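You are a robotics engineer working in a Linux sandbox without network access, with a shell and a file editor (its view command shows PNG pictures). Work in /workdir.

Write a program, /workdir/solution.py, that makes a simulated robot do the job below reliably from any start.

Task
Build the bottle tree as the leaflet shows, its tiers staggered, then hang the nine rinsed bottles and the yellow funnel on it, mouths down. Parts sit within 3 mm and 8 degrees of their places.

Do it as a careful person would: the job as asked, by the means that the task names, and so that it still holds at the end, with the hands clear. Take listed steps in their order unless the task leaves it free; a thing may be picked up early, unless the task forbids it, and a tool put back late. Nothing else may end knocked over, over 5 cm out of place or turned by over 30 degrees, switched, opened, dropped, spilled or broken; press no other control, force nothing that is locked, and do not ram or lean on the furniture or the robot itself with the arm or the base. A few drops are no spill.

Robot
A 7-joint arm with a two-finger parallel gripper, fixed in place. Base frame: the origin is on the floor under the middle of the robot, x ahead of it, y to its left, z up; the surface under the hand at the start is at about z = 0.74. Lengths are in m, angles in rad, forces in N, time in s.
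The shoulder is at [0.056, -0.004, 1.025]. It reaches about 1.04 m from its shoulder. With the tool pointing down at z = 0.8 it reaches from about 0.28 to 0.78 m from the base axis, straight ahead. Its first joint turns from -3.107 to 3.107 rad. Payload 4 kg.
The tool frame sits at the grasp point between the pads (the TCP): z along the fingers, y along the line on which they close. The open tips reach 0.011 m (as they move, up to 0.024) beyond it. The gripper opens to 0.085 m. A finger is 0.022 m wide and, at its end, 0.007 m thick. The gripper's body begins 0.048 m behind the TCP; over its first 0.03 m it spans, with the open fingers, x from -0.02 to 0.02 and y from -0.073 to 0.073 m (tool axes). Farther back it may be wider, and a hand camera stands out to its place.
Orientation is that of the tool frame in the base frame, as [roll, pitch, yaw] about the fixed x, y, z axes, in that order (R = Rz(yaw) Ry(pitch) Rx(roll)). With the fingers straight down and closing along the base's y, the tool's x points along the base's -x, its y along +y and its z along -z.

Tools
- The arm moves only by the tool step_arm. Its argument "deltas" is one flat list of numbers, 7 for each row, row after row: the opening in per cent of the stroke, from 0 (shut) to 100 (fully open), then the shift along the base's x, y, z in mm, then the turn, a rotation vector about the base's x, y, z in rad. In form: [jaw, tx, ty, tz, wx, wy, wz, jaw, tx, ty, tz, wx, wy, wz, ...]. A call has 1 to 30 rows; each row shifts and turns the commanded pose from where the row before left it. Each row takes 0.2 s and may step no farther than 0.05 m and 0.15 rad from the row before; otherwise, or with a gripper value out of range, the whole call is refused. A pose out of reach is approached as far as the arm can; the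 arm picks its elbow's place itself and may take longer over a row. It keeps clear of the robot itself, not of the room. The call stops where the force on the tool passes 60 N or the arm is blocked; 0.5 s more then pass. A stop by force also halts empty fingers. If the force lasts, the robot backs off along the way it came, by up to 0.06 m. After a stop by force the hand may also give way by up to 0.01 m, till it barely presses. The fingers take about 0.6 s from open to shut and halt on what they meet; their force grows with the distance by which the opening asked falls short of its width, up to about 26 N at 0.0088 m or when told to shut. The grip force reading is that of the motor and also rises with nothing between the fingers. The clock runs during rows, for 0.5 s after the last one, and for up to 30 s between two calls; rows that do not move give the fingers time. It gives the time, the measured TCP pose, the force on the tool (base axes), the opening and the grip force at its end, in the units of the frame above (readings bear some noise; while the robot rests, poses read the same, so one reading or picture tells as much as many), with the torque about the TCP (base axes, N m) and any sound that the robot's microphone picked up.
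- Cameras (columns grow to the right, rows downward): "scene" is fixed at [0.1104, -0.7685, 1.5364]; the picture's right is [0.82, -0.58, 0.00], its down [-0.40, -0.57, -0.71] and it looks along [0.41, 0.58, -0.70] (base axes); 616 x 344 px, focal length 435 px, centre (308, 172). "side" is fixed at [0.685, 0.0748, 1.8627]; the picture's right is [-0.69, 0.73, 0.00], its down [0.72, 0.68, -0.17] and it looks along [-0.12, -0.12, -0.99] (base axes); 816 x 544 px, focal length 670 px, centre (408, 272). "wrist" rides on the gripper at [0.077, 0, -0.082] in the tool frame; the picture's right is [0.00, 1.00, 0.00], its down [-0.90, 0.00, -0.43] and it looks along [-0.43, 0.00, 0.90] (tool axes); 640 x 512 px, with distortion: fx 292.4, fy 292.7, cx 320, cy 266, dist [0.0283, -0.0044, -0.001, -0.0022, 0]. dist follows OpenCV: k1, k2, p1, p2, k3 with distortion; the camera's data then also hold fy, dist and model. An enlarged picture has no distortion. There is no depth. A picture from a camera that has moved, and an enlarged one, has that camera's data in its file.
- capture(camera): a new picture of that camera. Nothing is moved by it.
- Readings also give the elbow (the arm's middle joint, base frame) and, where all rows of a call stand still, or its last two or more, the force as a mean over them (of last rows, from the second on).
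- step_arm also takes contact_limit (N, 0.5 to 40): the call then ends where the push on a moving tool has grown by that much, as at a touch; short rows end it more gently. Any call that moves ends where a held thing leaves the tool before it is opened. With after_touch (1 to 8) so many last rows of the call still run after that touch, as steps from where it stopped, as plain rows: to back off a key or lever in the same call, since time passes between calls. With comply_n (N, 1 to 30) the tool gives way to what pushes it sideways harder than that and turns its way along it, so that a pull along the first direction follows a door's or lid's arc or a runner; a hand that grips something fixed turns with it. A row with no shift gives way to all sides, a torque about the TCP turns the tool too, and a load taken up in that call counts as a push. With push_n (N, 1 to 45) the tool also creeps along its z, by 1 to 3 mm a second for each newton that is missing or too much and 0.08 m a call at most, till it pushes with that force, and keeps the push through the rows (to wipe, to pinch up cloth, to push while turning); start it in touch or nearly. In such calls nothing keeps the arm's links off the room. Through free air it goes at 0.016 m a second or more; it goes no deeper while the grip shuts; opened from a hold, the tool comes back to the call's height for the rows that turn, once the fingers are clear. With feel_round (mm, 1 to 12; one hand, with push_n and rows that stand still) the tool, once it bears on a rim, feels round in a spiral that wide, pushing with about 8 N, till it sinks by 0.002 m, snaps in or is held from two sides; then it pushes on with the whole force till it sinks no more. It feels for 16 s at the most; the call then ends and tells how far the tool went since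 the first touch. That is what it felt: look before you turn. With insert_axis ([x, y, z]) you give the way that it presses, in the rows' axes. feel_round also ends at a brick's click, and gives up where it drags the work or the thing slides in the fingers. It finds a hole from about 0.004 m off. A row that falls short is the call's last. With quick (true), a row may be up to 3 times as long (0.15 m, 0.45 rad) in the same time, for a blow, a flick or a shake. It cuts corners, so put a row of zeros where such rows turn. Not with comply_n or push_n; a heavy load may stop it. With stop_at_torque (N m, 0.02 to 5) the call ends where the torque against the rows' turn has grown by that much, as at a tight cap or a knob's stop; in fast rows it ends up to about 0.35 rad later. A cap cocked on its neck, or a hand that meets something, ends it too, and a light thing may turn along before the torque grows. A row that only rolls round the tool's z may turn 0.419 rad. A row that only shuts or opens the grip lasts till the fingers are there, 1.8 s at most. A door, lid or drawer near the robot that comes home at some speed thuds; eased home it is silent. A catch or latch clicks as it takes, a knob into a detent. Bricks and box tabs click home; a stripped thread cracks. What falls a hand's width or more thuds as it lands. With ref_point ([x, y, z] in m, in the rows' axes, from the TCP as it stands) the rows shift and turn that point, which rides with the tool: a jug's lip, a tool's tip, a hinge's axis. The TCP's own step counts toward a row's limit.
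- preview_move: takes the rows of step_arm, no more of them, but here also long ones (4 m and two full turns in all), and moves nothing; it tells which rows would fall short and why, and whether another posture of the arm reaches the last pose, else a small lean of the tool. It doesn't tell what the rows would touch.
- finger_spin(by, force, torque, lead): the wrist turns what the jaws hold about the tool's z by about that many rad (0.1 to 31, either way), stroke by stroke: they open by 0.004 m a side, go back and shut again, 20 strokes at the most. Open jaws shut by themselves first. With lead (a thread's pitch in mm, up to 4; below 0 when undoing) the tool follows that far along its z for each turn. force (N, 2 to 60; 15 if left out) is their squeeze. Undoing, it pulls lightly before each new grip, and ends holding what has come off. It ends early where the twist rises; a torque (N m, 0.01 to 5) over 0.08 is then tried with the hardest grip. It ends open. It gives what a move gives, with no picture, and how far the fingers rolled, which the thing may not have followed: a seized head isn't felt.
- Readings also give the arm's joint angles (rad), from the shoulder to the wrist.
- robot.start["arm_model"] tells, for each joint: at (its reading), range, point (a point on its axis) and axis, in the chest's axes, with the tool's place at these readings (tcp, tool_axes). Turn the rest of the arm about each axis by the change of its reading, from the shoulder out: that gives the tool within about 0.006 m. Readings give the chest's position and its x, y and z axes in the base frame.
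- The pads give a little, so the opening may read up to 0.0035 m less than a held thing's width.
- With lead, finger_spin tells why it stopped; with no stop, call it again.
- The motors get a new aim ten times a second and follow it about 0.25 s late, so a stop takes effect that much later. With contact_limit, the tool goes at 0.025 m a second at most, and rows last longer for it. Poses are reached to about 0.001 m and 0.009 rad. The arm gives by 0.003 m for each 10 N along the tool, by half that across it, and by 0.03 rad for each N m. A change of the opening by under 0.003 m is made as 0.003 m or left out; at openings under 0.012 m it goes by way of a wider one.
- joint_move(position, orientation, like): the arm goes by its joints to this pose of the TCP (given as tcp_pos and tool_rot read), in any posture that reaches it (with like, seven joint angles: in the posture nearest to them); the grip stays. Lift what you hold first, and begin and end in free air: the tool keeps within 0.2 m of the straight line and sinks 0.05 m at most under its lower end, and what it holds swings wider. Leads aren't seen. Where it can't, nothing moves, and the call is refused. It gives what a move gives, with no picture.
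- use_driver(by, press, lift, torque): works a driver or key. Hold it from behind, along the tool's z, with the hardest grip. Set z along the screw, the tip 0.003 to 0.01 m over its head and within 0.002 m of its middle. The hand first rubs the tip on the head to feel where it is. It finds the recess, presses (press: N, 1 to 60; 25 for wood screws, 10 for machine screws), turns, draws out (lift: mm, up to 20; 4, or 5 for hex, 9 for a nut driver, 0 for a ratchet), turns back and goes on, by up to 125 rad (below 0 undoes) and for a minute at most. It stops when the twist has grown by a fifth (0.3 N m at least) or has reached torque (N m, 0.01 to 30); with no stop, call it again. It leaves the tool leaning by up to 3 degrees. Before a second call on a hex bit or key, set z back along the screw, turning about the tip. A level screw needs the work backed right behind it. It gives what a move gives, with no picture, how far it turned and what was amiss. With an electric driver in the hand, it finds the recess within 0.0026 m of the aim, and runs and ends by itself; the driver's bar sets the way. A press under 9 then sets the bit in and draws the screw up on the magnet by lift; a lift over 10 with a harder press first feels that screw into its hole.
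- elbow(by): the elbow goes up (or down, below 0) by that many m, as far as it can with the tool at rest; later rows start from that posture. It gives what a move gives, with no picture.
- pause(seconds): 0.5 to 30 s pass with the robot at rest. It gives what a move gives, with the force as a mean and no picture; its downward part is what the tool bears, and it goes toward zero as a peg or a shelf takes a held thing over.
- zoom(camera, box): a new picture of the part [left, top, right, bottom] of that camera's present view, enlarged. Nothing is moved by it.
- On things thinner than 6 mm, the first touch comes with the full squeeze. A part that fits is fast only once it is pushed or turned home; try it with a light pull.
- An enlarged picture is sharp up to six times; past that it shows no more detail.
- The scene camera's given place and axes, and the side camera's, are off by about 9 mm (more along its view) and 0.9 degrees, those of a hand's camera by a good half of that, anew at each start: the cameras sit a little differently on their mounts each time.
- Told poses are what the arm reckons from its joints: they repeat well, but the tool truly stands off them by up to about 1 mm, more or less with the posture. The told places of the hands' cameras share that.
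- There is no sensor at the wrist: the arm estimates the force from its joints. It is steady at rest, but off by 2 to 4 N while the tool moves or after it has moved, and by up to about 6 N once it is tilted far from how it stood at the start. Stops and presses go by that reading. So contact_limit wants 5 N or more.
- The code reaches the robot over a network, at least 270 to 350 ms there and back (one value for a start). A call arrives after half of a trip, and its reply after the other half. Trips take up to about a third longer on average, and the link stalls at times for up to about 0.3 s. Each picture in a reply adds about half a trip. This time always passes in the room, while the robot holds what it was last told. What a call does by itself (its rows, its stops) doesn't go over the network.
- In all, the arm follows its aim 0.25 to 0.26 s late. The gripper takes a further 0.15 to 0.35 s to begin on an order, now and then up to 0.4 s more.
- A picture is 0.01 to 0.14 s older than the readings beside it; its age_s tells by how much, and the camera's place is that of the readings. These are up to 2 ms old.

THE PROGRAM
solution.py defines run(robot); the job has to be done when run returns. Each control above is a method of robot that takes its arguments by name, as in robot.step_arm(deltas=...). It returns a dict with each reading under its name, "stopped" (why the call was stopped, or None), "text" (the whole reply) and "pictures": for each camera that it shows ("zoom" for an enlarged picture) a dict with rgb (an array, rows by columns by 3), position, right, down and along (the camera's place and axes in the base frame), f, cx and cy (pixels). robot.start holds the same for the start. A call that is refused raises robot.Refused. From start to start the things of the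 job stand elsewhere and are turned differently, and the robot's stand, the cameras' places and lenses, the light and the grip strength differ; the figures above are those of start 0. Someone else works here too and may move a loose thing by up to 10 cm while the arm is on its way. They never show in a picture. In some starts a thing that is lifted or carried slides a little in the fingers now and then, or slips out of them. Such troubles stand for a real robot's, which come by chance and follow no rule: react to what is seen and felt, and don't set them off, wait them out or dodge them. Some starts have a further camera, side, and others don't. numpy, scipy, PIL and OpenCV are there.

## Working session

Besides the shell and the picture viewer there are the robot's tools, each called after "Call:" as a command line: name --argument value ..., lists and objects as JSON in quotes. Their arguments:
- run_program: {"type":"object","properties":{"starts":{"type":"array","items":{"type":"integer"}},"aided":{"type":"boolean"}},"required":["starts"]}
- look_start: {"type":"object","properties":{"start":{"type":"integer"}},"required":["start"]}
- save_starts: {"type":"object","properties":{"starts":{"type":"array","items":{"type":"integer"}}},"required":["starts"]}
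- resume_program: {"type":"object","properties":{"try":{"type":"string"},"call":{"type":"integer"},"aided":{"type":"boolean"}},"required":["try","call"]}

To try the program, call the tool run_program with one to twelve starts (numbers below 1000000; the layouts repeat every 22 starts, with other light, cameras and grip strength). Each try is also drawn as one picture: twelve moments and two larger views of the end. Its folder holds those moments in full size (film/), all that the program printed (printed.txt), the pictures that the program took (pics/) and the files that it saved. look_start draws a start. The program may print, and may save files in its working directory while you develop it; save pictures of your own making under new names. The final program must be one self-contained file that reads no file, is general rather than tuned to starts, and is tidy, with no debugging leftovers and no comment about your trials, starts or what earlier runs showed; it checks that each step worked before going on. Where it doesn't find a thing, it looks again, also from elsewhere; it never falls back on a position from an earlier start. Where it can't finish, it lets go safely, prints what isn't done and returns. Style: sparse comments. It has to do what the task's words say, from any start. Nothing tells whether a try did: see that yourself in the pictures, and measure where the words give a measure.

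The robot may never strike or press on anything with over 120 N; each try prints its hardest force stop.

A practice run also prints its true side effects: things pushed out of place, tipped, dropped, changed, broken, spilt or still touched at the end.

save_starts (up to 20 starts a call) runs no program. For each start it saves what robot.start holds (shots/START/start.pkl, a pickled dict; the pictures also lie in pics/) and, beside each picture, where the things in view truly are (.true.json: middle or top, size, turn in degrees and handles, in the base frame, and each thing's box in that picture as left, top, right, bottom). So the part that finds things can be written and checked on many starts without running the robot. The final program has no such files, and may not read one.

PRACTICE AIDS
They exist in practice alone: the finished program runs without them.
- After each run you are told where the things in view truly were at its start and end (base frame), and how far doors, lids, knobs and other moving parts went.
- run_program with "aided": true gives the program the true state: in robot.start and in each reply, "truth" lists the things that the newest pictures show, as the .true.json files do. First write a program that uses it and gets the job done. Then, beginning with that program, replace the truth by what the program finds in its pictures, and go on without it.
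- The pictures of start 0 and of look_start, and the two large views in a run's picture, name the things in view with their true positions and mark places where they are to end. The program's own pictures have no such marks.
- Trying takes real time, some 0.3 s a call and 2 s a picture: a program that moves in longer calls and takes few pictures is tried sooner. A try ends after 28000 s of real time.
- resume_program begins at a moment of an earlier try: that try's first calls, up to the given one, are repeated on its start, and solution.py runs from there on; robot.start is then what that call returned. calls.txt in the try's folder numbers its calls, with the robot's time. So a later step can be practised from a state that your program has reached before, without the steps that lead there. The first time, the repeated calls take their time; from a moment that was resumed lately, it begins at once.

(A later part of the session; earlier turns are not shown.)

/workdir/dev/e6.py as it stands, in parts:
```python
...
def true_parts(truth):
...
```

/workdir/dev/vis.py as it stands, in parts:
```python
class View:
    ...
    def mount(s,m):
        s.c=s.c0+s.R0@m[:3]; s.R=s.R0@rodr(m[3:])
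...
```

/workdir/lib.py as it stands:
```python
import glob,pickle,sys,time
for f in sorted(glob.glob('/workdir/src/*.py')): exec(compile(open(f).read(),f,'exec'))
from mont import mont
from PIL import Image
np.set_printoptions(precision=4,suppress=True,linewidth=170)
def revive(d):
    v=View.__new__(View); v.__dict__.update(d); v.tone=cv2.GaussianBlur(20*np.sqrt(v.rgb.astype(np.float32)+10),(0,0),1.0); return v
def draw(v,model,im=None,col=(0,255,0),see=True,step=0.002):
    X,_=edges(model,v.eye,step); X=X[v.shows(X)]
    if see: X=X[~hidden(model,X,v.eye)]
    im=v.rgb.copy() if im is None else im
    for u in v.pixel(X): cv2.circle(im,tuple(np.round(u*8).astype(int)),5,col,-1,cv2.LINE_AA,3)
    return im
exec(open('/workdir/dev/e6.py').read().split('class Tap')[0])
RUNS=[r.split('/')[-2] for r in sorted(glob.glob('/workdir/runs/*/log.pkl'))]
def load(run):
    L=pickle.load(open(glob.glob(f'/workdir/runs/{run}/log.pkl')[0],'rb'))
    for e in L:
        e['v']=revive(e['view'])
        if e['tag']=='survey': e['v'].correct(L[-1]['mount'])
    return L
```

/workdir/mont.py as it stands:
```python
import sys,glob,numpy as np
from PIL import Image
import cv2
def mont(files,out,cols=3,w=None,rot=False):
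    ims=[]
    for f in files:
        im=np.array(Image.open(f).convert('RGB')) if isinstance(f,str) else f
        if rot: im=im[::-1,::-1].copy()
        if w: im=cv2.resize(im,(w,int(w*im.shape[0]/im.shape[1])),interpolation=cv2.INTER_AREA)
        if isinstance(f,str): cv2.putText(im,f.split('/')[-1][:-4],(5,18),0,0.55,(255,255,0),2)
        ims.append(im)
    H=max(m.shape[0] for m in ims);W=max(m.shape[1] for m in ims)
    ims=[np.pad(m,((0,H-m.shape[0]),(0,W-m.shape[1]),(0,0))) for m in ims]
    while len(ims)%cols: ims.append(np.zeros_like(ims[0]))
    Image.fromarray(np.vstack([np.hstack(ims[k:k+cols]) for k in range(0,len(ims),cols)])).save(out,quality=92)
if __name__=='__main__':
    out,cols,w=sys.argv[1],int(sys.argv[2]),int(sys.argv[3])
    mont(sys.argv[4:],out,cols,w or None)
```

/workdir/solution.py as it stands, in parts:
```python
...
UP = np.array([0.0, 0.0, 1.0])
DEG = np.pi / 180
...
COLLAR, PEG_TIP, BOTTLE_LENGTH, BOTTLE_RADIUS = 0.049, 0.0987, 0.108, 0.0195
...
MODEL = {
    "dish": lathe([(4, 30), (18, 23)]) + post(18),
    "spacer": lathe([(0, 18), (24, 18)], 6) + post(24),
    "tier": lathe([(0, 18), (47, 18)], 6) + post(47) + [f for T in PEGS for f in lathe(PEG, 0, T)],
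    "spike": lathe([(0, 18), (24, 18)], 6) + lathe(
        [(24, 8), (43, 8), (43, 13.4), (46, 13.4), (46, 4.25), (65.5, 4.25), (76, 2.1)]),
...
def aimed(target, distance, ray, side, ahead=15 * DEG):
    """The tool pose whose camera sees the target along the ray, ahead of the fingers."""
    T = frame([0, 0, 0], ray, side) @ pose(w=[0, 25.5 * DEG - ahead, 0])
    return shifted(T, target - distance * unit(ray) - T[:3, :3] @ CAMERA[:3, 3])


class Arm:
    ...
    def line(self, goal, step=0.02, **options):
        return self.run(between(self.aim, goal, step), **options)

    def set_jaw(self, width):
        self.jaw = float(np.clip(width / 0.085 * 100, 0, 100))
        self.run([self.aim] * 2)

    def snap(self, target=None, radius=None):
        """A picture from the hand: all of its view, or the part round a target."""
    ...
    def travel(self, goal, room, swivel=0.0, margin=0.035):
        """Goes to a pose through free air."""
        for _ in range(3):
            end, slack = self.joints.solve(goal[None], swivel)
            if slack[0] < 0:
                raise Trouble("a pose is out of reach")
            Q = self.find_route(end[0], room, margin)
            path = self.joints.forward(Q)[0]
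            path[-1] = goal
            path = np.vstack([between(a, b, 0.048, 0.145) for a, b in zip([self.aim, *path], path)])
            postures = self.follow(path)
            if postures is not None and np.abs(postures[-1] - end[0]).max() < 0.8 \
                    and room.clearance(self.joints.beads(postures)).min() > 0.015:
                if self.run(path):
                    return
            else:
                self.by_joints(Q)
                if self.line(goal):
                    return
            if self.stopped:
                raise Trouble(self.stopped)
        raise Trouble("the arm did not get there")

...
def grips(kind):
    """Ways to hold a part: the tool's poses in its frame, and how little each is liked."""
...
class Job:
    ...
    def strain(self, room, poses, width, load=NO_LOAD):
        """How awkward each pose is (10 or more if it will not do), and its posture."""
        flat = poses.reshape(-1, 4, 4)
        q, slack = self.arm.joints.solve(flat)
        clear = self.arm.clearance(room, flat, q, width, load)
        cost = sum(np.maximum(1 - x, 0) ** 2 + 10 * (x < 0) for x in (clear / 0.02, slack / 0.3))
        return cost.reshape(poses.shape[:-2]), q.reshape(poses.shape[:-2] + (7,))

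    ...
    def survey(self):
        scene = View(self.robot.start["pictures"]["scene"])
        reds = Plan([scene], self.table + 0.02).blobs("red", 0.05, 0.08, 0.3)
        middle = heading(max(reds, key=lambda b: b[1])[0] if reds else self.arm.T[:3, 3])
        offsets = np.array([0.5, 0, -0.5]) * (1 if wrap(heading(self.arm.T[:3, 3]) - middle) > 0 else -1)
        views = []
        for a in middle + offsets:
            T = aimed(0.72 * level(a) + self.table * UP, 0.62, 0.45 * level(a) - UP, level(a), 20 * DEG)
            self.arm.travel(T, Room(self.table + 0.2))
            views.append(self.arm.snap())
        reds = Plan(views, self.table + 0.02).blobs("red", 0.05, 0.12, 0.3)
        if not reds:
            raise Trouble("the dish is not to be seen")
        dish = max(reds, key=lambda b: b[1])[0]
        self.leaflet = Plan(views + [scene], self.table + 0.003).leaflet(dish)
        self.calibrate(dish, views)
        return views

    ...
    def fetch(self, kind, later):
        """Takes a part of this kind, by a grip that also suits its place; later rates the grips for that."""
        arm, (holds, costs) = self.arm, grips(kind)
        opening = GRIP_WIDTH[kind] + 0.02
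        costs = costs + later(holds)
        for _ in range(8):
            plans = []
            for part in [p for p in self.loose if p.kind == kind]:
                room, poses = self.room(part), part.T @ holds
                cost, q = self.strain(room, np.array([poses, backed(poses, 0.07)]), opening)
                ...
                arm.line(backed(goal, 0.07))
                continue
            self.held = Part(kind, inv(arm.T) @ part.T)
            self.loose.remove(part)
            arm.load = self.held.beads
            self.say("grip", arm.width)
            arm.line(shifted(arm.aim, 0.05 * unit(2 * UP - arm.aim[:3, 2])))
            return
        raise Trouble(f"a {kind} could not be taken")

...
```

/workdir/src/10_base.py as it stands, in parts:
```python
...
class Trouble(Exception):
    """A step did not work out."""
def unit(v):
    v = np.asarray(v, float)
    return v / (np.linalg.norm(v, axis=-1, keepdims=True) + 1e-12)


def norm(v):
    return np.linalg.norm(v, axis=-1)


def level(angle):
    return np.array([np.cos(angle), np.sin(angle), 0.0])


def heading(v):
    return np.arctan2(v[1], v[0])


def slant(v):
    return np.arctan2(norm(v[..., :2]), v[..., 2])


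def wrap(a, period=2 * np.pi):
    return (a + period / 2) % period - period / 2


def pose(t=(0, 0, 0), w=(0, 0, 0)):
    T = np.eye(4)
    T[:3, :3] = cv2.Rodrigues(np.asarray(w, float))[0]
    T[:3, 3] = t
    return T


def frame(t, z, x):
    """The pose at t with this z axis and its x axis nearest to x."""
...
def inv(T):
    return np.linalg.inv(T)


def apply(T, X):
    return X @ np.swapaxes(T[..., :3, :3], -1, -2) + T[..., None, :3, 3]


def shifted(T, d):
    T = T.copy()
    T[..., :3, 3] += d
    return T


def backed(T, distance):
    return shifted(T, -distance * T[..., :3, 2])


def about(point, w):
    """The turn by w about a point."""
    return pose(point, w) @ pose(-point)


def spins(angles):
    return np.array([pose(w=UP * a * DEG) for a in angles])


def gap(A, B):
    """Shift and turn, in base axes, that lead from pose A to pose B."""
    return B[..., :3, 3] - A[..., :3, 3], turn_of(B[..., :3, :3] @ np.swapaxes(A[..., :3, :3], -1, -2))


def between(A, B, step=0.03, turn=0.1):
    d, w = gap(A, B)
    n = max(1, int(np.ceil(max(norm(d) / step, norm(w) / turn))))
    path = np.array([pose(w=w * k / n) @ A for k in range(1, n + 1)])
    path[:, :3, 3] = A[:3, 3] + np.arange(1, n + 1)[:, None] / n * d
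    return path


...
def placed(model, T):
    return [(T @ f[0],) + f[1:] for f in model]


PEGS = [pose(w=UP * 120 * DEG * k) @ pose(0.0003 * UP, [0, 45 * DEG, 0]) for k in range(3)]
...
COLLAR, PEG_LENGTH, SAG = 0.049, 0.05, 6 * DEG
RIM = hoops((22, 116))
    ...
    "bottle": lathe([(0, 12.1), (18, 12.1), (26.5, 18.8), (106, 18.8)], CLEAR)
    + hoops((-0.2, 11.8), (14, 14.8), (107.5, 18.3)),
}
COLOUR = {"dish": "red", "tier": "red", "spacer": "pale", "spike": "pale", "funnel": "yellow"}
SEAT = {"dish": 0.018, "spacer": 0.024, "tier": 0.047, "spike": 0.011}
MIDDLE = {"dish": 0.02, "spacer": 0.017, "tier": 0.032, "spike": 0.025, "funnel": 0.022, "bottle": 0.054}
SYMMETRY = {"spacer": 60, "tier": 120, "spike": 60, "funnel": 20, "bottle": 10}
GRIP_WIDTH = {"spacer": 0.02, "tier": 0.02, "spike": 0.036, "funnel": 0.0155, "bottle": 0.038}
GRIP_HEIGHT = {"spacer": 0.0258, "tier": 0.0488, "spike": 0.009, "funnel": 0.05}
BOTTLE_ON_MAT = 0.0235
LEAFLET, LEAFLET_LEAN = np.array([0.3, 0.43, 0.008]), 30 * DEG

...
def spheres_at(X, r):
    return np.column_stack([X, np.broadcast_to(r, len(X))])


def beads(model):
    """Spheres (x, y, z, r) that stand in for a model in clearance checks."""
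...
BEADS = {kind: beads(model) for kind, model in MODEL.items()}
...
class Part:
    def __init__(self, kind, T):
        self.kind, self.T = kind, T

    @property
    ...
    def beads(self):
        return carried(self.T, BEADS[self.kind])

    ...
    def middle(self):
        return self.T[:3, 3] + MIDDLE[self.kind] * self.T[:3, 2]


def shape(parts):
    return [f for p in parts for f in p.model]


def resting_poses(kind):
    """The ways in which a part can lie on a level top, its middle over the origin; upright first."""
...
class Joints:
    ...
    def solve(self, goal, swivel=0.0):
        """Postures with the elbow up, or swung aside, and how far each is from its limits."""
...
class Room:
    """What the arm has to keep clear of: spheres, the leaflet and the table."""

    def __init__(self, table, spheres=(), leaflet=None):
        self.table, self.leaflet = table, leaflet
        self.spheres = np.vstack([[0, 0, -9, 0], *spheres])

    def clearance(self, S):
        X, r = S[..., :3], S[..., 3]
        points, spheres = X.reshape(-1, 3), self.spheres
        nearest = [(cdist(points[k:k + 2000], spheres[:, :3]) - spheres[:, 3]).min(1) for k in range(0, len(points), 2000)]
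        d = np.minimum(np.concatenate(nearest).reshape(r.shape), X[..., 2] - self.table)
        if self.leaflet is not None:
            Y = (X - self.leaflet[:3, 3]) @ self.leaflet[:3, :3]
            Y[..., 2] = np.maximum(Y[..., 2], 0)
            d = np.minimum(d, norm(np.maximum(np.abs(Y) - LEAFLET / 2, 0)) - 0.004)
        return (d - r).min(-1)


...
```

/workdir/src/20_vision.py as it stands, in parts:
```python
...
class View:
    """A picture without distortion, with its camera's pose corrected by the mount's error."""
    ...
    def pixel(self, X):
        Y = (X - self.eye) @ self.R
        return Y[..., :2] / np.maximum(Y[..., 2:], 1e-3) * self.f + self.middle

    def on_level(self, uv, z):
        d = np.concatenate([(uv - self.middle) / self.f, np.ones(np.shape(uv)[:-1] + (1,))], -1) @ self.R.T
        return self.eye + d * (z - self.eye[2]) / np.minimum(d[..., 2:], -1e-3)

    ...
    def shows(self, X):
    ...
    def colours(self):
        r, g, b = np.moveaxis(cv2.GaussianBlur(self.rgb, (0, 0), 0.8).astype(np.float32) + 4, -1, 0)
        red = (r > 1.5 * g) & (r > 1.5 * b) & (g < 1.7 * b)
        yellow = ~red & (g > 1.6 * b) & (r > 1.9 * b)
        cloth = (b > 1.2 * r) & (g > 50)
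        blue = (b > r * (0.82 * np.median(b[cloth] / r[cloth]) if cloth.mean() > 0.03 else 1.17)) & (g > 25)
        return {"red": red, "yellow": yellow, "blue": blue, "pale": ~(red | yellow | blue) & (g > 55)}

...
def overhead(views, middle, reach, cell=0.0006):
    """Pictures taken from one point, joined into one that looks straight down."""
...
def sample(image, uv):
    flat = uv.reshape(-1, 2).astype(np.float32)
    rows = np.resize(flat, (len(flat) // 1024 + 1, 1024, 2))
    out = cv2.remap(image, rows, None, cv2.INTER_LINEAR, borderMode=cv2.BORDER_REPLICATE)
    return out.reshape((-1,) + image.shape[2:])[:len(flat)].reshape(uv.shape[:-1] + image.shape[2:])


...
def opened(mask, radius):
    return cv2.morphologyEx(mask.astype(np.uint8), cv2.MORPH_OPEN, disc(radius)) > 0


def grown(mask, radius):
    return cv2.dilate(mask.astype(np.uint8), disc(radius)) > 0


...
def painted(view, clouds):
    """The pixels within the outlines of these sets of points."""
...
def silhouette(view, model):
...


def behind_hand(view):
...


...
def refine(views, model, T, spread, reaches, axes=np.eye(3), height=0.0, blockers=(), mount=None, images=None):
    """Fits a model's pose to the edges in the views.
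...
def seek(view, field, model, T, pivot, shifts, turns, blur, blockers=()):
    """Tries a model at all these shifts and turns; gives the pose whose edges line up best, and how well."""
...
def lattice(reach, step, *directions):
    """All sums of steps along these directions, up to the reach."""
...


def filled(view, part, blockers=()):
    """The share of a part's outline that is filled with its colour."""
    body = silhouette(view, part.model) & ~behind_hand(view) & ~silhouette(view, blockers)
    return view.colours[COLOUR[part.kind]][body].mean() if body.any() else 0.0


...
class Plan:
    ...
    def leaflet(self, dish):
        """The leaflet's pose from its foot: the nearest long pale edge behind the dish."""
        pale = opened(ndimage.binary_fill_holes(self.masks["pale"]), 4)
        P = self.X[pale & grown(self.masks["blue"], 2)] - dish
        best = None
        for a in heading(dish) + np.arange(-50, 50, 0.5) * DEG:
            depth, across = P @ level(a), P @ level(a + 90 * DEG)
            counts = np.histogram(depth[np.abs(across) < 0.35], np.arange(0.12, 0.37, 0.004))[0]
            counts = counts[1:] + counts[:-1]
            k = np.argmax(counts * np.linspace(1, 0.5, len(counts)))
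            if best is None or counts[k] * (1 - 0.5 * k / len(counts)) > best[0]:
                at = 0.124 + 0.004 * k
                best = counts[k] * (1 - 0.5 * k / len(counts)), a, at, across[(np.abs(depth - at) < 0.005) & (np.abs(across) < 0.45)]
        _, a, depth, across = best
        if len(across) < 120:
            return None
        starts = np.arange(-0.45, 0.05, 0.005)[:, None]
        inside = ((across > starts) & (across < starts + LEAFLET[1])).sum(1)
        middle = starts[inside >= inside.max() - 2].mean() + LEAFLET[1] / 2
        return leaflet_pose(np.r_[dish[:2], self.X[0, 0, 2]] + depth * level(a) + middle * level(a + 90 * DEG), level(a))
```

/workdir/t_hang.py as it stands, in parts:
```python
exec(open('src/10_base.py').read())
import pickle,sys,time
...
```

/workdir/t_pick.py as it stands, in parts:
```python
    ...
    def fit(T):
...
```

View /workdir/pics/a.jpg

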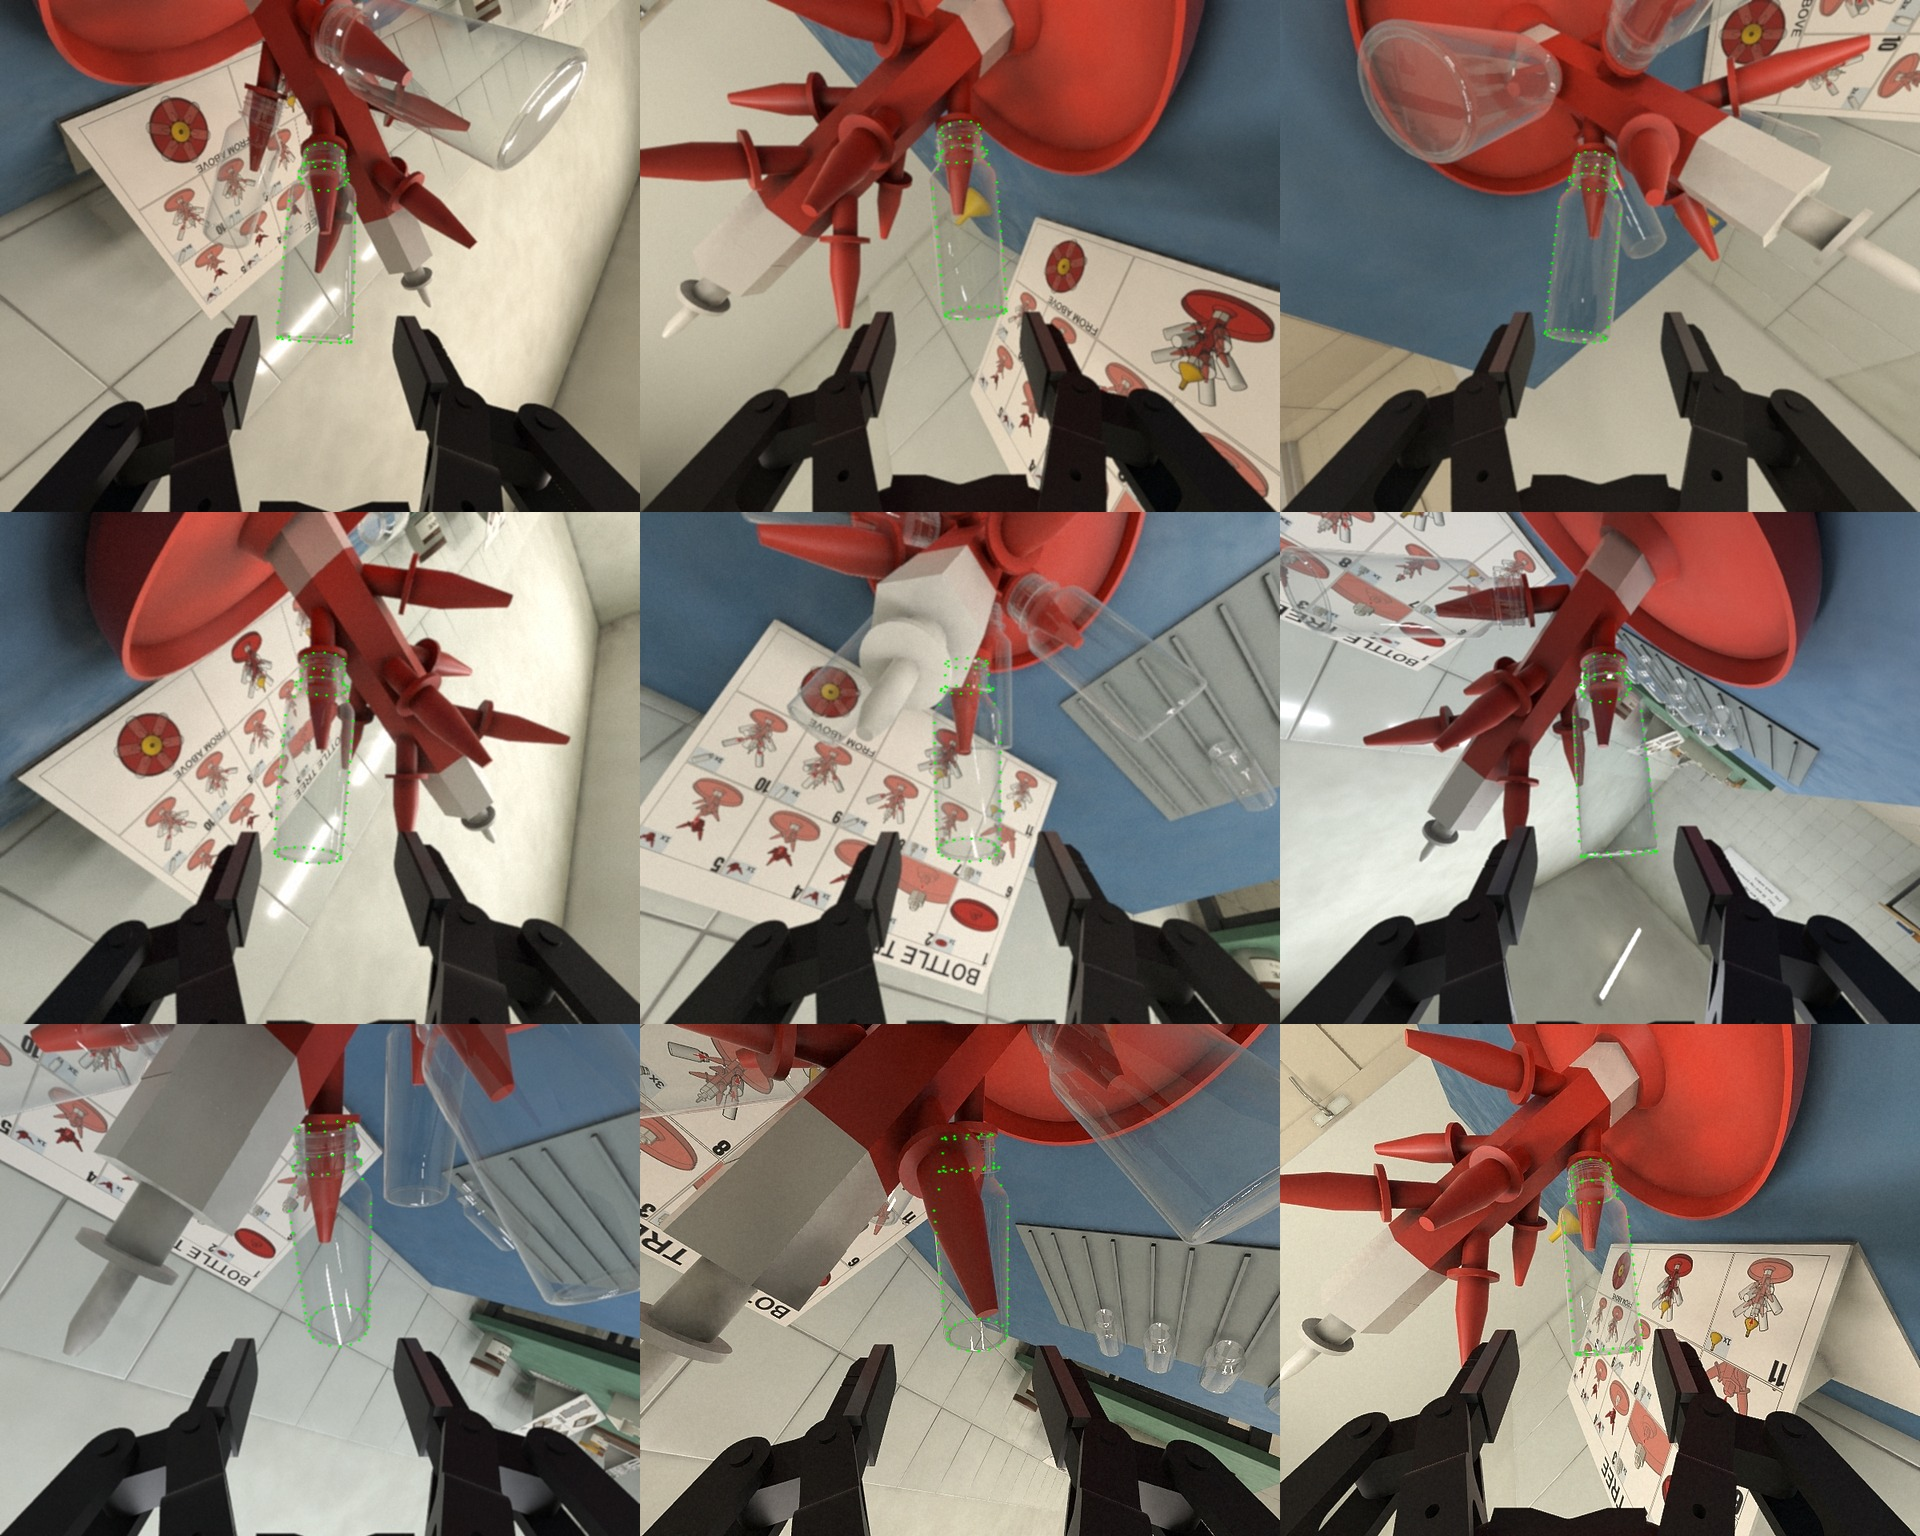

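```bash
cd /workdir && for r in 011_start12 011_start7 011_start10; do echo == $r; cat runs/$r/printed.txt | cut -c1-200; grep -E "^(held|seat|after|fit|dish|funnel)" runs/$r/notes.txt | cut -c1-200 | head -42; done; cat runs/011_start12/calls.txt | tail -12 | cut -c1-200
```

```text
== 011_start12
!! stopped in row 5: the force on the tool changed by as much as was asked; the commanded pose now lies on the row's line, as far along as the tool got ['time_s: 92.7', 'tcp_pos: [0.6161, -0.1206, 0.8
slid spacer [0.5 1.1 4.9] -0.2 0.0201
TROUBLE Trouble('a funnel could not be taken')
dish [-1.2 -0.9 -0.5] 0.35900583895572186 mount [ 6.5516  1.5902 -2.4733 -2.2617 -8.0358  5.8999] leaflet [ 0.8217 -0.0451  0.8729]
fit [-1.1  0.2  0. ] 0.81
held [-0.3 -1.3 -0.5 -2.8  0.9 -0.1] 0.85 top [-0.3 -0.2  0.2 -0.   0.   6.7] 0.92
seat [-0.  -0.1  0.4] [0.2 0.  5.2] None
after [ 0.5 -0.2  0.7 -0.   0.   2.2] 0.85
fit [-0.9 -0.3  0. ] 0.78
held [ 0.1 -0.4 -0.7 -2.7 -2.5  1.5] 0.75 top [-0.4 -0.2  0.2  0.  -0.   2.6] 0.86
seat [-0.1 -0.   0.9] [ 0.5 -0.3  2.2] stopped in row 5: the force on the tool changed by as much as was asked; the commanded pose now lies on the row's line, as far along as the tool got
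after [ 0.6  0.3  1.7 -0.   0.   2.8] 0.83
fit [-1.4 -0.5  0. ] 0.83
held [ 0.7 -0.5 -0.7 -1.6 -5.  -1.6] 0.72 top [-0.6 -0.5  0.3  0.   0.  -0.6] 0.87
seat [0.8 0.1 0.6] [ 0.  -1.2  3.7] None
after [ 0.7 -0.3  0.9  0.   0.  -2.9] 0.84
fit [-2.   1.3  0. ] 0.83
held [ 0.4 -0.4 -0.4  3.9 -4.8  0.6] 0.77 top [-0.1  0.3  0.3  0.   0.   1. ] 0.88
seat [ 0.7 -0.2  0.1] [-0.4 -1.1  3.6] None
after [ 0.5 -0.3  0.7 -0.   0.   3.5] 0.84
fit [-1.7  0.   0. ] 0.79
held [ 0.1 -0.3  3.9  1.3 -0.8  0.4] 0.89 top [ 0.1  0.2  0.3 -0.   0.   0.1] 0.82
seat [ 0.7 -0.6 -0.3] [-0.6  0.6  5.1] None
after [ 0.5 -0.2 -0.1  0.   0.   0.4] 0.88
fit [-2.  -0.3  0. ] 0.86
held [ 0.5  0.5  0.4  1.5 -7.1  0.4] 0.87 top [ 0.  -0.1 -0.1  0.   0.   4.4] 0.87
seat [ 0.4 -0.4 -1.4] [-0.4 -1.3  1.9] None
after [ 0.4 -0.1 -0.3 -0.   0.  -3.2] 0.8
funnel plan 0.28
funnel plan 0.26
funnel plan 0.26
funnel plan 0.26
funnel plan 0.26
funnel plan 0.26
funnel plan 0.26
funnel plan 0.26
== 011_start7
!! stopped in row 3: the held thing left the tool; the commanded pose is now the measured one ['time_s: 76.5', 'tcp_pos: [0.4924, -0.4193, 0.8635]', 'width: 0.0']
LOST tier time_s: 79.3
TROUBLE Trouble('lost')
dish [ 0.2 -0.1  0.6] 0.08878744680862259 mount [-1.588  -1.6612 -8.1291 -0.0148 13.9477  1.574 ] leaflet [ 0.8985 -0.1998  0.8729]
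fit [0.7 0.3 0. ] 0.72
held [-0.  -0.1 -1.  -0.5  2.9 -0.5] 0.83 top [-0.2 -0.1  0.1  0.   0.   5.2] 0.92
seat [0.2 0.2 0.3] [1.2 1.4 4.7] None
after [ 0.3  0.4  0.7 -0.   0.  -6.1] 0.85
fit [0.8 0.8 0. ] 0.8
== 011_start10
slid bottle [-1.6 -0.6 -1.5] -3.0 0.0364
time_s: 543.8
dish [-0.7  0.2  0.7] 0.1439562073372341 mount [-2.495  -3.02    0.6458  6.8521 -1.404  -6.8002] leaflet [ 0.811  -0.1317  0.8729]
fit [-0.3 -0.2  0. ] 0.74
held [ 0.2 -0.6 -1.1 -2.1  4.4  1.3] 0.8 top [ 0.1  0.1  0.2 -0.  -0.   0.1] 0.93
seat [ 0.3 -0.2  0.1] [ 1.7 -1.5  4.5] None
after [ 0.4  0.   0.3 -0.   0.   0.9] 0.8
fit [0.2 0.3 0. ] 0.74
held [ 1.7 -0.5  0.8 -1.1  2.6 -2.6] 0.77 top [-0.1 -0.2  0.2  0.   0.  -5.5] 0.89
seat [0.4 0.4 0.6] [-1.6  0.5  5. ] None
after [-0.2  0.1  1.2 -0.  -0.   0.7] 0.81
fit [-0.6  0.9  0. ] 0.73
held [ 0.   0.2 -2.6 -2.3 -1.8 -3.4] 0.75 top [ 0.4 -0.8  0.4  0.   0.   0.1] 0.84
seat [ 1.1 -0.2  0.8] [-0.4 -0.5  5.8] None
after [ 0.6  0.3  0.7  0.   0.  -4.1] 0.84
fit [-0.4 -0.7  0. ] 0.74
held [ 1.   0.  -1.8  6.  -1.2  1.1] 0.77 top [-0.2 -0.4  0.3  0.   0.  -1.1] 0.83
seat [ 0.3 -0.3 -0.2] [ 0.9 -1.5  2. ] None
after [0.  0.2 0.5 0.  0.  2.1] 0.84
fit [-0.8 -0.5  0. ] 0.8
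held [-0.1 -0.6 -1.2  0.1  4.   0.4] 0.89 top [-0.2 -0.5  0.2  0.   0.   0.4] 0.84
seat [-0.  -0.6 -0.2] [1.8 1.  1.3] None
after [-0.  -0.4 -0.8  0.   0.   7.7] 0.88
fit [-0.6  0.   0. ] 0.83
held [-0.4 -1.2 -1.4 -1.1  2.1 -3.2] 0.93 top [ 0.1  0.2 -0.   0.   0.  -6.5] 0.94
seat [ 0.1 -0.6 -0.1] [0.2 1.4 1.4] None
after [ 0.7 -0.3 -0.5  0.   0.  10. ] 0.79
funnel plan 0.16
held [ 1.2 -0.2 -1.1  1.8 10.9  0.5] 0.64 top [-1.6  1.   0.   0.  -0.  -6.8] 0.93
seat [ 0.7 -0.4  0.6] [-1.1 -0.5  7.3] None
after [0.7 0.3 2.  0.  0.  0. ] 0.88
293 560.6 s step_arm
294 562.6 s step_arm
295 564.2 s step_arm
296 565.8 s step_arm
297 567.4 s step_arm
298 569.1 s step_arm
299 569.4 s zoom
300 570.8 s step_arm
301 572.8 s step_arm
302 574.6 s step_arm
303 576.5 s step_arm
304 578.1 s step_arm
```

```bash
cd /workdir && cat > t1.py <<'E'
exec(open('lib.py').read())
L=load('011_start12'); E=[e for e in L if e['tag']=='pick funnel']; ims=[]
for e in E[:2]+E[-1:]:
    P=[T for k,T in e['loose'] if k=='funnel'][0]; print(P[:3,3],e['T'][:3,3],slant(-e['T'][:3,2])/DEG,e['width'])
    ims.append(draw(e['v'],placed(MODEL['funnel'],P)))
print([ (t['name'],t['centre']) for t in e['truth']])
mont(ims,'pics/a.jpg',3)
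E
python3 t1.py
```

```text
[ 0.6679 -0.6204  0.7395] [ 0.6469 -0.5844  0.8732] 30.080922618189838 0.0347
[ 0.6648 -0.6186  0.7395] [ 0.6433 -0.5826  0.8733] 30.080922618189838 0.0347
[ 0.6596 -0.6066  0.7395] [ 0.6379 -0.5686  0.8743] 29.96633401308117 0.0347
[('drip dish', [0.617, -0.12, 0.757]), ('white spacer', [0.617, -0.119, 0.778]), ('peg tier', [0.603, -0.11, 0.818]), ('rinsed bottle', [0.685, -0.079, 0.945]), ('rinsed bottle', [0.547, -0.155, 0.898]), ('rinsed bottle', [0.548, -0.081, 0.945]), ('peg tier', [0.632, -0.11, 0.912]), ('rinsed bottle', [0.621, -0.041, 0.899]), ('rinsed bottle', [0.617, -0.197, 0.945]), ('rinsed bottle', [0.551, -0.076, 0.852]), ('peg tier', [0.618, -0.102, 0.865]), ('rinsed bottle', [0.612, -0.197, 0.852]), ('rinsed bottle', [0.683, -0.161, 0.899]), ('rinsed bottle', [0.687, -0.084, 0.851]), ('white spacer', [0.617, -0.119, 0.943]), ('top spike', [0.617, -0.119, 0.985])]
```

View /workdir/pics/a.jpg

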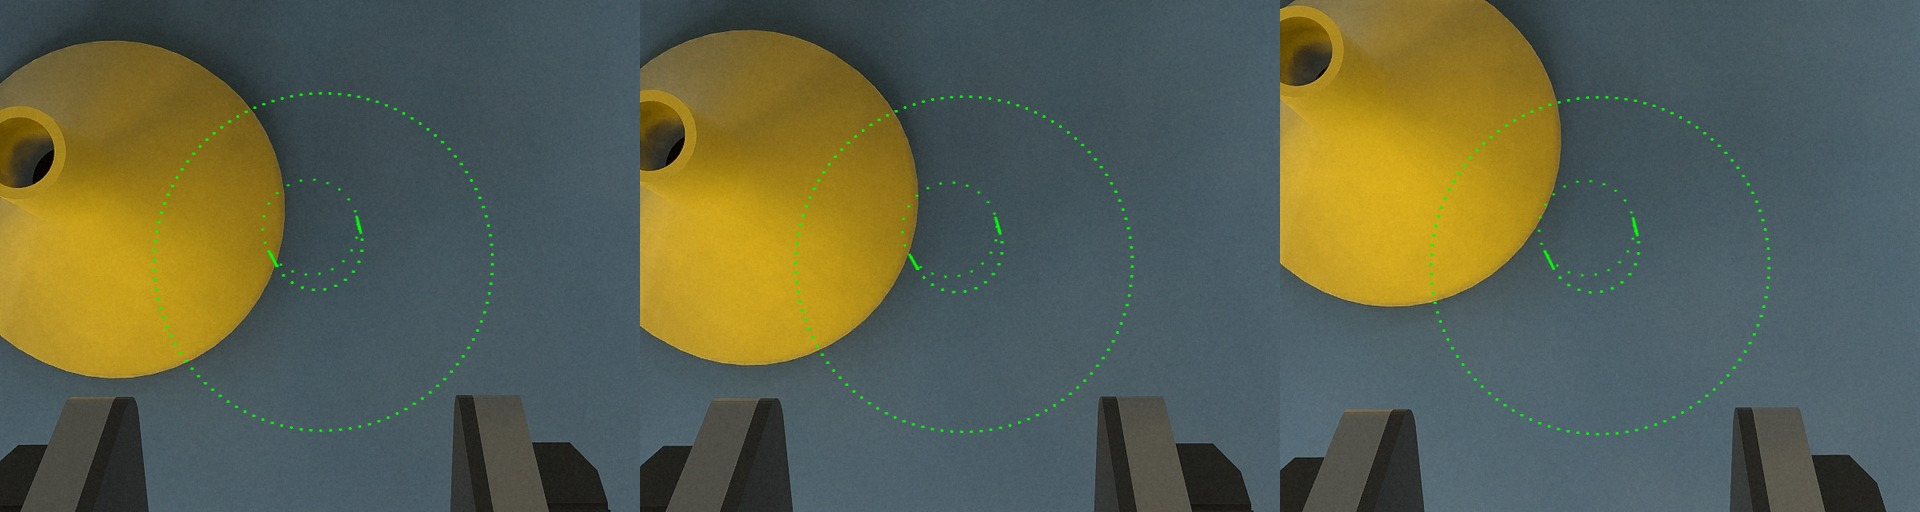

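```bash
cd /workdir && cat >> t_pick.py <<'E'
def pieces(v,f,T,bl=()):
    m=MODEL['bottle']
    return np.maximum([seek(v,f,m,T,T[:3,3],np.zeros((1,3)),[np.zeros(3)],0.0004,bl)[1] for m in (m[:2]+m[3:5],m[2:3],m[5:])],0)
for name in ('glints',):
  R=[]
  for r,e in D:
    v=e['v']; B=[p for p in true_parts(e['truth']) if p.kind=='bottle']; at=e['T'][:3,3]+0.07*e['T'][:3,2]
    b=min(B,key=lambda b:norm(b.T[:3,3]+.074*b.T[:3,2]-at)); z=b.T[:3,2]; y=np.cross(UP,z); model=MODEL['bottle']; f=getattr(v,name)
    row=[]
    for T in (b.T,shifted(b.T,0.034*y),shifted(b.T,0.03*z),shifted(b.T,-0.018*z),about(b.middle,np.pi*UP)@b.T):
        T=fit(T)[0]; p=pieces(v,f,T); q=pieces(v,v.steps,T); row.append([*p,p.prod()**(1/3),*q,q.prod()**(1/3)])
    R.append(row)
  R=np.array(R); print('true min',R[:,0].min(0).round(2),'mean',R[:,0].mean(0).round(2)); print('wrong max\n',R[:,1:].max(0).round(2))
E
python3 t_pick.py; python3 t_peg8.py 2>&1 | head -0; sed -i 's/^for extra in.*/for extra in ((),):/; s/^  model=.*/  model=MODEL["bottle"]/; /^for (r,e),x/d' t_peg8.py; python3 t_peg8.py
```

```text
glints mean [ 0.   -0.02  0.7   0.31  0.42  0.21  0.23  0.22] 
std [0.63 0.74 1.01 0.34 0.05 0.04 0.03 0.02] 
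max [1.22 1.1  3.98 1.15 0.52 0.26 0.3  0.27] 
min [-1.7  -1.51  0.    0.    0.33  0.11  0.16  0.18]
steps mean [-0.01 -0.26  1.02  0.17  0.46  0.27  0.27  0.27] 
std [0.64 0.85 1.55 0.4  0.07 0.08 0.05 0.04] 
max [1.22 1.51 3.98 1.15 0.58 0.37 0.34 0.35] 
min [-1.51 -1.92 -3.98 -0.86  0.34  0.12  0.15  0.2 ]
true min [0.19 0.32 0.01 0.1  0.1  0.52 0.   0.  ] mean [0.31 0.52 0.28 0.34 0.28 0.61 0.39 0.38]
wrong max
 [[0.13 0.6  0.21 0.2  0.12 0.77 0.25 0.22]
 [0.11 0.54 0.05 0.1  0.1  0.61 0.1  0.11]
 [0.16 0.61 0.04 0.11 0.25 0.7  0.01 0.08]
 [0.21 0.54 0.13 0.18 0.19 0.61 0.16 0.16]]
55
steps mean [-0.89  0.04 -0.16  1.15  0.51] std [1.4  0.73 0.8  1.51 0.06] max [3.6  1.9  2.44 3.44 0.66] min s 0.38 0.36
lines mean [ 0.52  0.08 -0.22  0.05  0.53] std [2.35 0.93 0.98 1.93 0.05] max [6.3  2.3  2.64 5.16 0.67] min s 0.42 0.38
both mean [-0.43  0.07 -0.22  0.71  0.49] std [1.72 0.72 0.8  1.51 0.05] max [5.3  1.9  2.93 3.44 0.65] min s 0.4 0.39
```

```bash
cd /workdir && python3 - <<'E'
s=open('src/10_base.py').read()
s=s.replace("(107.5, 18.3)","(107.2, 18.3)")
s=s.replace('''BOTTLE_ON_MAT = 0.0235
''','''TABLE, MAT, BOTTLE_RADIUS = 0.74, 0.004, 0.019
''')
s=s.replace('''    def __init__(self, kind, T):
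        self.kind, self.T = kind, T
''','''    def __init__(self, kind, T, doubt=0.0):
        self.kind, self.T, self.doubt = kind, T, doubt
''')
s=s.replace('''        return self.T[:3, 3] + MIDDLE[self.kind] * self.T[:3, 2]
''','''        return self.T[:3, 3] + MIDDLE[self.kind] * self.T[:3, 2]

    def off(self, T):
        """How far the part would move at most in going to this pose."""
        X = BEADS[self.kind][:, :3]
        return norm(apply(T, X) - apply(self.T, X)).max()
''')
s=s.replace('''    def __init__(self, table, spheres=(), leaflet=None):
        self.table, self.leaflet = table, leaflet
''','''    def __init__(self, floor, spheres=(), leaflet=None):
        self.floor, self.leaflet = floor, leaflet
''').replace("X[..., 2] - self.table)","X[..., 2] - self.floor)")
s=s.replace("What the arm has to keep clear of: spheres, the leaflet and the table.","What the arm has to keep clear of: all below a height, spheres and the leaflet.")
open('src/10_base.py','w').write(s)

s=open('src/20_vision.py').read()
a=s.index('def filled(')
s=s[:a]+'''def both(first, second):
    return (first + second[:, None]).reshape(-1, 3)


def filled(view, part, blockers=()):
    """The share of a part's outline that is filled with its colour."""
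    body = silhouette(view, part.model) & ~behind_hand(view) & ~silhouette(view, blockers)
    return view.colours[COLOUR[part.kind]][body].mean() if body.any() else 0.0


def fit_standing(view, part, reach, blockers=()):
    """The pose of a part that may have shifted and turned a little on its support, and how well it fits."""
    model = MODEL[part.kind]
    turns = lattice(0.15 * (part.kind != "funnel"), 0.05, UP)
    T, _ = seek(view, view.steps, model, part.T, part.middle, lattice(reach, 0.001, *np.eye(3)[:2]), turns, 0.0007, blockers)
    T, share = refine([view], model, T, [0.003, 0.003, 0.0005, 0, 0, turns.max() / 2], [2, 1.5, 1, 1], blockers=blockers)
    return T, share * filled(view, Part(part.kind, T), blockers)


def fit_lying(view, bottle, along, aside):
    """The same for a bottle that lies on its side."""
    model, ahead = MODEL["bottle"], bottle.T[:3, 2]
    across, ray = unit(np.cross(UP, ahead)), unit(bottle.middle - view.eye)
    shifts = both(lattice(along, 0.001, ahead), lattice(aside, 0.001, across))
    T, _ = seek(view, view.glints, model, bottle.T, bottle.middle, shifts, lattice(10 * aside, 0.02, UP), 0.0006)
    shifts = both(lattice(0.0012, 0.0004, ahead, across), lattice(0.004, 0.002, ray))
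    T, score = seek(view, view.glints, model, T, Part("bottle", T).middle, shifts, lattice(0.015, 0.0075, UP), 0.0003)
    return shifted(T, ray * (bottle.T[2, 3] - T[2, 3]) / ray[2]), score


def fit_held(view, part, tool):
    """The same for a part that may have slid between the fingers."""
    model, axes = MODEL[part.kind], tool[:3, :3]
    x, y, z = axes.T
    shifts = both(lattice(0.012, 0.001, x, z), lattice(0.0016, 0.0008, y))
    T, _ = seek(view, view.steps, model, part.T, part.middle, shifts, lattice(0.15, 0.03, y), 0.0005)
    if part.kind != "bottle":
        return refine([view], model, T, [0.003, 0.001, 0.003, 0.01, 0.05, 0.01], [1.5, 1, 1], axes, MIDDLE[part.kind])
    shifts = both(lattice(0.002, 0.0005, x, z), lattice(0.0009, 0.0003, y))
    turns = both(lattice(0.03, 0.01, y), lattice(0.01, 0.01, np.cross(y, T[:3, 2])))
    return seek(view, view.steps, model, T, Part("bottle", T).middle, shifts, turns, 0.0002)


def fit_hung(view, bottle, peg, blockers):
    """The same for a bottle on a peg."""
    model, (x, y, z) = MODEL["bottle"], peg[:3, :3].T
    shifts, turns = lattice(0.012, 0.001, z) + 0.009 * z, lattice(0.075, 0.015, x, y)
    T, _ = seek(view, view.steps, model, bottle.T, bottle.T[:3, 3], shifts, turns, 0.0006, blockers)
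    return seek(view, view.steps, model, T, T[:3, 3], lattice(0.0015, 0.0005, x, y, z), lattice(0.01, 0.01, x, y), 0.0004, blockers)


def colour_mask(view, colour, known):
    """The pixels of a colour that neither the hand nor the known parts account for."""
    taken = silhouette(view, shape(p for p in known if COLOUR.get(p.kind) == colour))
    margin = 0.005 * view.scale(view.on_level(view.middle, TABLE)) + 1
    return view.colours[colour] & ~behind_hand(view) & ~grown(taken, min(margin, 12))


def patches(view, plan, known):
    """Colour and place of what may be parts that are not known yet."""
    X = view.on_level(np.mgrid[:view.rgb.shape[1], :view.rgb.shape[0]].T, TABLE + 0.015)
    free, scale = plan.covers(X) & ~behind_leaflet(view, plan.leaflet), view.f / (view.eye[2] - TABLE)
    found = []
    for colour in ("red", "yellow", "pale"):
        mask = colour_mask(view, colour, known) & free
        if colour == "pale":
            mask &= ~grown(opened(view.colours[colour], 0.04 * scale), 0.012 * scale)
        for _ in range(6):
            _, thick, _, at = cv2.minMaxLoc(cv2.distanceTransform(np.pad(mask, 1).astype(np.uint8), cv2.DIST_L2, 5)[1:-1, 1:-1])
            near = view.on_level(np.array(at, float), TABLE + 0.025) - 0.025 * UP
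            if thick < 0.011 * view.scale(near):
                break
            mask &= cv2.circle(np.ones(mask.shape, np.uint8), at, int(2 * thick), 0, -1) > 0
            found.append((colour, near))
    return found


def match(view, mask, part, reach):
    """Slides a part over the table till its silhouette best covers a mask; gives its pose and the score."""
    body, scale = silhouette(view, part.model), view.scale(part.middle)
    if body.sum() < 20:
        return part.T, 0.0
    rim = grown(body, max(2, 0.005 * scale)) & ~body
    x, y, w, h = cv2.boundingRect(rim.astype(np.uint8))
    template = (body / body.sum() - 0.6 * rim / max(1, rim.sum()))[y:y + h, x:x + w]
    m = int(reach * scale)
    area = np.pad(mask, m)[y:y + h + 2 * m, x:x + w + 2 * m].astype(np.float32)
    _, score, _, at = cv2.minMaxLoc(cv2.matchTemplate(area, template.astype(np.float32), cv2.TM_CCORR))
    return shifted(part.T, view.on_level(view.pixel(part.middle) + at - m, part.middle[2]) - part.middle), score


def identify(view, colour, near, known):
    """The part, upright or not, that best explains a patch of colour, and how well it does."""
    mask, best = colour_mask(view, colour, known), (None, 0.0)
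    for upright in (True, False):
        for kind in [k for k in COLOUR if COLOUR[k] == colour and k != "dish"]:
            rests = resting_poses(kind)
            yaws = np.arange(0, SYMMETRY[kind], 8) if upright else np.arange(0, 360, 10)
            for rest in rests[:1] if upright else rests[1:]:
                tries = [match(view, mask, Part(kind, shifted(S @ rest, near)), 0.035) for S in spins(yaws)]
                for T, _ in sorted(tries, key=lambda t: -t[1])[:4]:
                    T, share = refine([view], MODEL[kind], T, [0.01, 0.01, 0.001, 0, 0, 0.2], [4, 3, 2, 1], height=MIDDLE[kind])
                    score = share * match(view, mask, Part(kind, T), 0)[1]
                    if score > best[1]:
                        best = Part(kind, T), score
        if best[1] > 0.5:
            break
    return best


def lying_bottles(view, middle, reach):
    """The bottles that lie round a point in a view from overhead, with how clearly each is seen."""
    n, found = int(reach * 1000), []
    field = cv2.GaussianBlur(view.glints, (0, 0), 0.0004 * view.scale(middle))
    grid = np.mgrid[-n:n, -n:n].T / 1000
    for a in np.arange(0, 180, 3) * DEG:
        X = middle + grid @ np.array([level(a), level(a + 90 * DEG)])
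        f = sample(field, view.pixel(X))

        def lines(turn, box, play):
            along = f @ level(-2 * (a + turn * DEG))[:2].astype(np.float32)
            return cv2.dilate(cv2.blur(np.maximum(2 * along - norm(f), 0), box), np.ones(play[::-1], np.uint8))

        side, neck, base = lines(0, (70, 1), (1, 3)), lines(90, (15, 19), (3, 1)), lines(90, (3, 27), (11, 1))
        shoulder = {1: lines(40, (7, 7), (3, 3)), -1: lines(-40, (7, 7), (3, 3))}
        for way in (1, -1):
            pieces = [(side, 12, 19), (side, 12, -19), (neck, -45, 0), (base, 53, 0),
                      (shoulder[way], -32, 15), (shoulder[-way], -32, -15)]
            score = np.abs(np.prod([np.roll(image, (-y, -way * s), (0, 1)) for image, s, y in pieces], 0)) ** (1 / 6)
            peaks = (score > 0.06) & (score == cv2.dilate(score, np.ones((21, 21), np.uint8)))
            found += [(value, x, way * level(a)) for value, x in zip(score[peaks], X[peaks])]
    tried, kept = [], []
    for value, x, axis in sorted(found, key=lambda f: -f[0]):
        if len(tried) < 30 and all(norm(x - p.middle) > 0.008 or axis @ p.T[:3, 2] < 0.9 for p, _ in tried):
            T, score = fit_lying(view, Part("bottle", frame(x - MIDDLE["bottle"] * axis, axis, UP)), 0.004, 0.004)
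            tried.append((Part("bottle", T), np.sqrt(value * max(0, score))))
    for part, score in sorted(tried, key=lambda f: -f[1]):
        if not any(overlap(part, other) for other, _ in kept):
            kept.append((part, score))
    return kept


def overlap(a, b):
    return (cdist(a.beads[:, :3], b.beads[:, :3]) - a.beads[:, 3:] - b.beads[:, 3]).min() < -0.012


def behind_leaflet(view, leaflet):
    corners = lattice(1, 1, *np.diag(LEAFLET / 2 + 0.01))
    return painted(view, [] if leaflet is None else [apply(leaflet, corners)])


class Plan:
    """Colours of the table top as seen from above, put together from several views."""
    CELL, CORNER = 0.0025, np.array([-0.3, -1.1])

    def __init__(self, views, z, leaflet=None):
        self.leaflet = leaflet
        self.X = np.insert(np.moveaxis(np.mgrid[:620, :880], 0, -1) * self.CELL + self.CORNER, 2, z, -1)
        steepest = np.zeros(self.X.shape[:2])
        self.masks = {name: steepest > 0 for name in views[0].colours}
        for view in views:
            uv = view.pixel(self.X)
            free = np.pad(~(behind_hand(view) | behind_leaflet(view, leaflet))[2:-2, 2:-2], 2).astype(np.float32)
            steep = unit(view.eye - self.X)[..., 2] * (sample(free, uv) > 0.99)
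            better = steep > steepest
            steepest[better] = steep[better]
            for name, mask in view.colours.items():
                self.masks[name][better] = sample(mask.astype(np.float32), uv)[better] > 0.5
        labels, _ = ndimage.label(opened(self.masks["blue"], 2))
        sizes = np.bincount(labels.ravel()) * self.CELL ** 2
        cloth = cv2.findNonZero(((sizes[labels] > 0.02) & (labels > 0)).astype(np.uint8))
        if cloth is None:
            raise Trouble("the table is not to be seen")
        self.top = cv2.fillConvexPoly(np.zeros(labels.shape, np.uint8), cv2.convexHull(cloth), 1) > 0

    def covers(self, X):
        cell = np.clip((X[..., :2] - self.CORNER) / self.CELL, 0, np.array(self.top.shape) - 1).astype(int)
        return self.top[cell[..., 0], cell[..., 1]]

    def largest(self, colour, thinnest, least):
        """The middle of the largest patch of a colour on the table, or None."""
        labels, n = ndimage.label(opened(self.masks[colour] & self.top, thinnest / 2 / self.CELL))
        sizes = np.bincount(labels.ravel())[1:] * self.CELL ** 2
        return self.X[labels == sizes.argmax() + 1].mean(0) if n and sizes.max() > least ** 2 else None

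    def find_leaflet(self, dish):
'''+s[s.index('''        """The leaflet's pose from its foot'''):]
open('src/20_vision.py','w').write(s)
E
cat > src/50_job.py <<'E'


# ---------------------------------------------------------------- the job

ORDER = ("dish", "spacer", "tier", "tier", "tier", "spacer", "spike", "funnel")
TIERS = (2, 3, 4)
SIZE = {"dish": 0.05, "spacer": 0.05, "tier": 0.08, "spike": 0.055, "funnel": 0.06, "bottle": 0.075}
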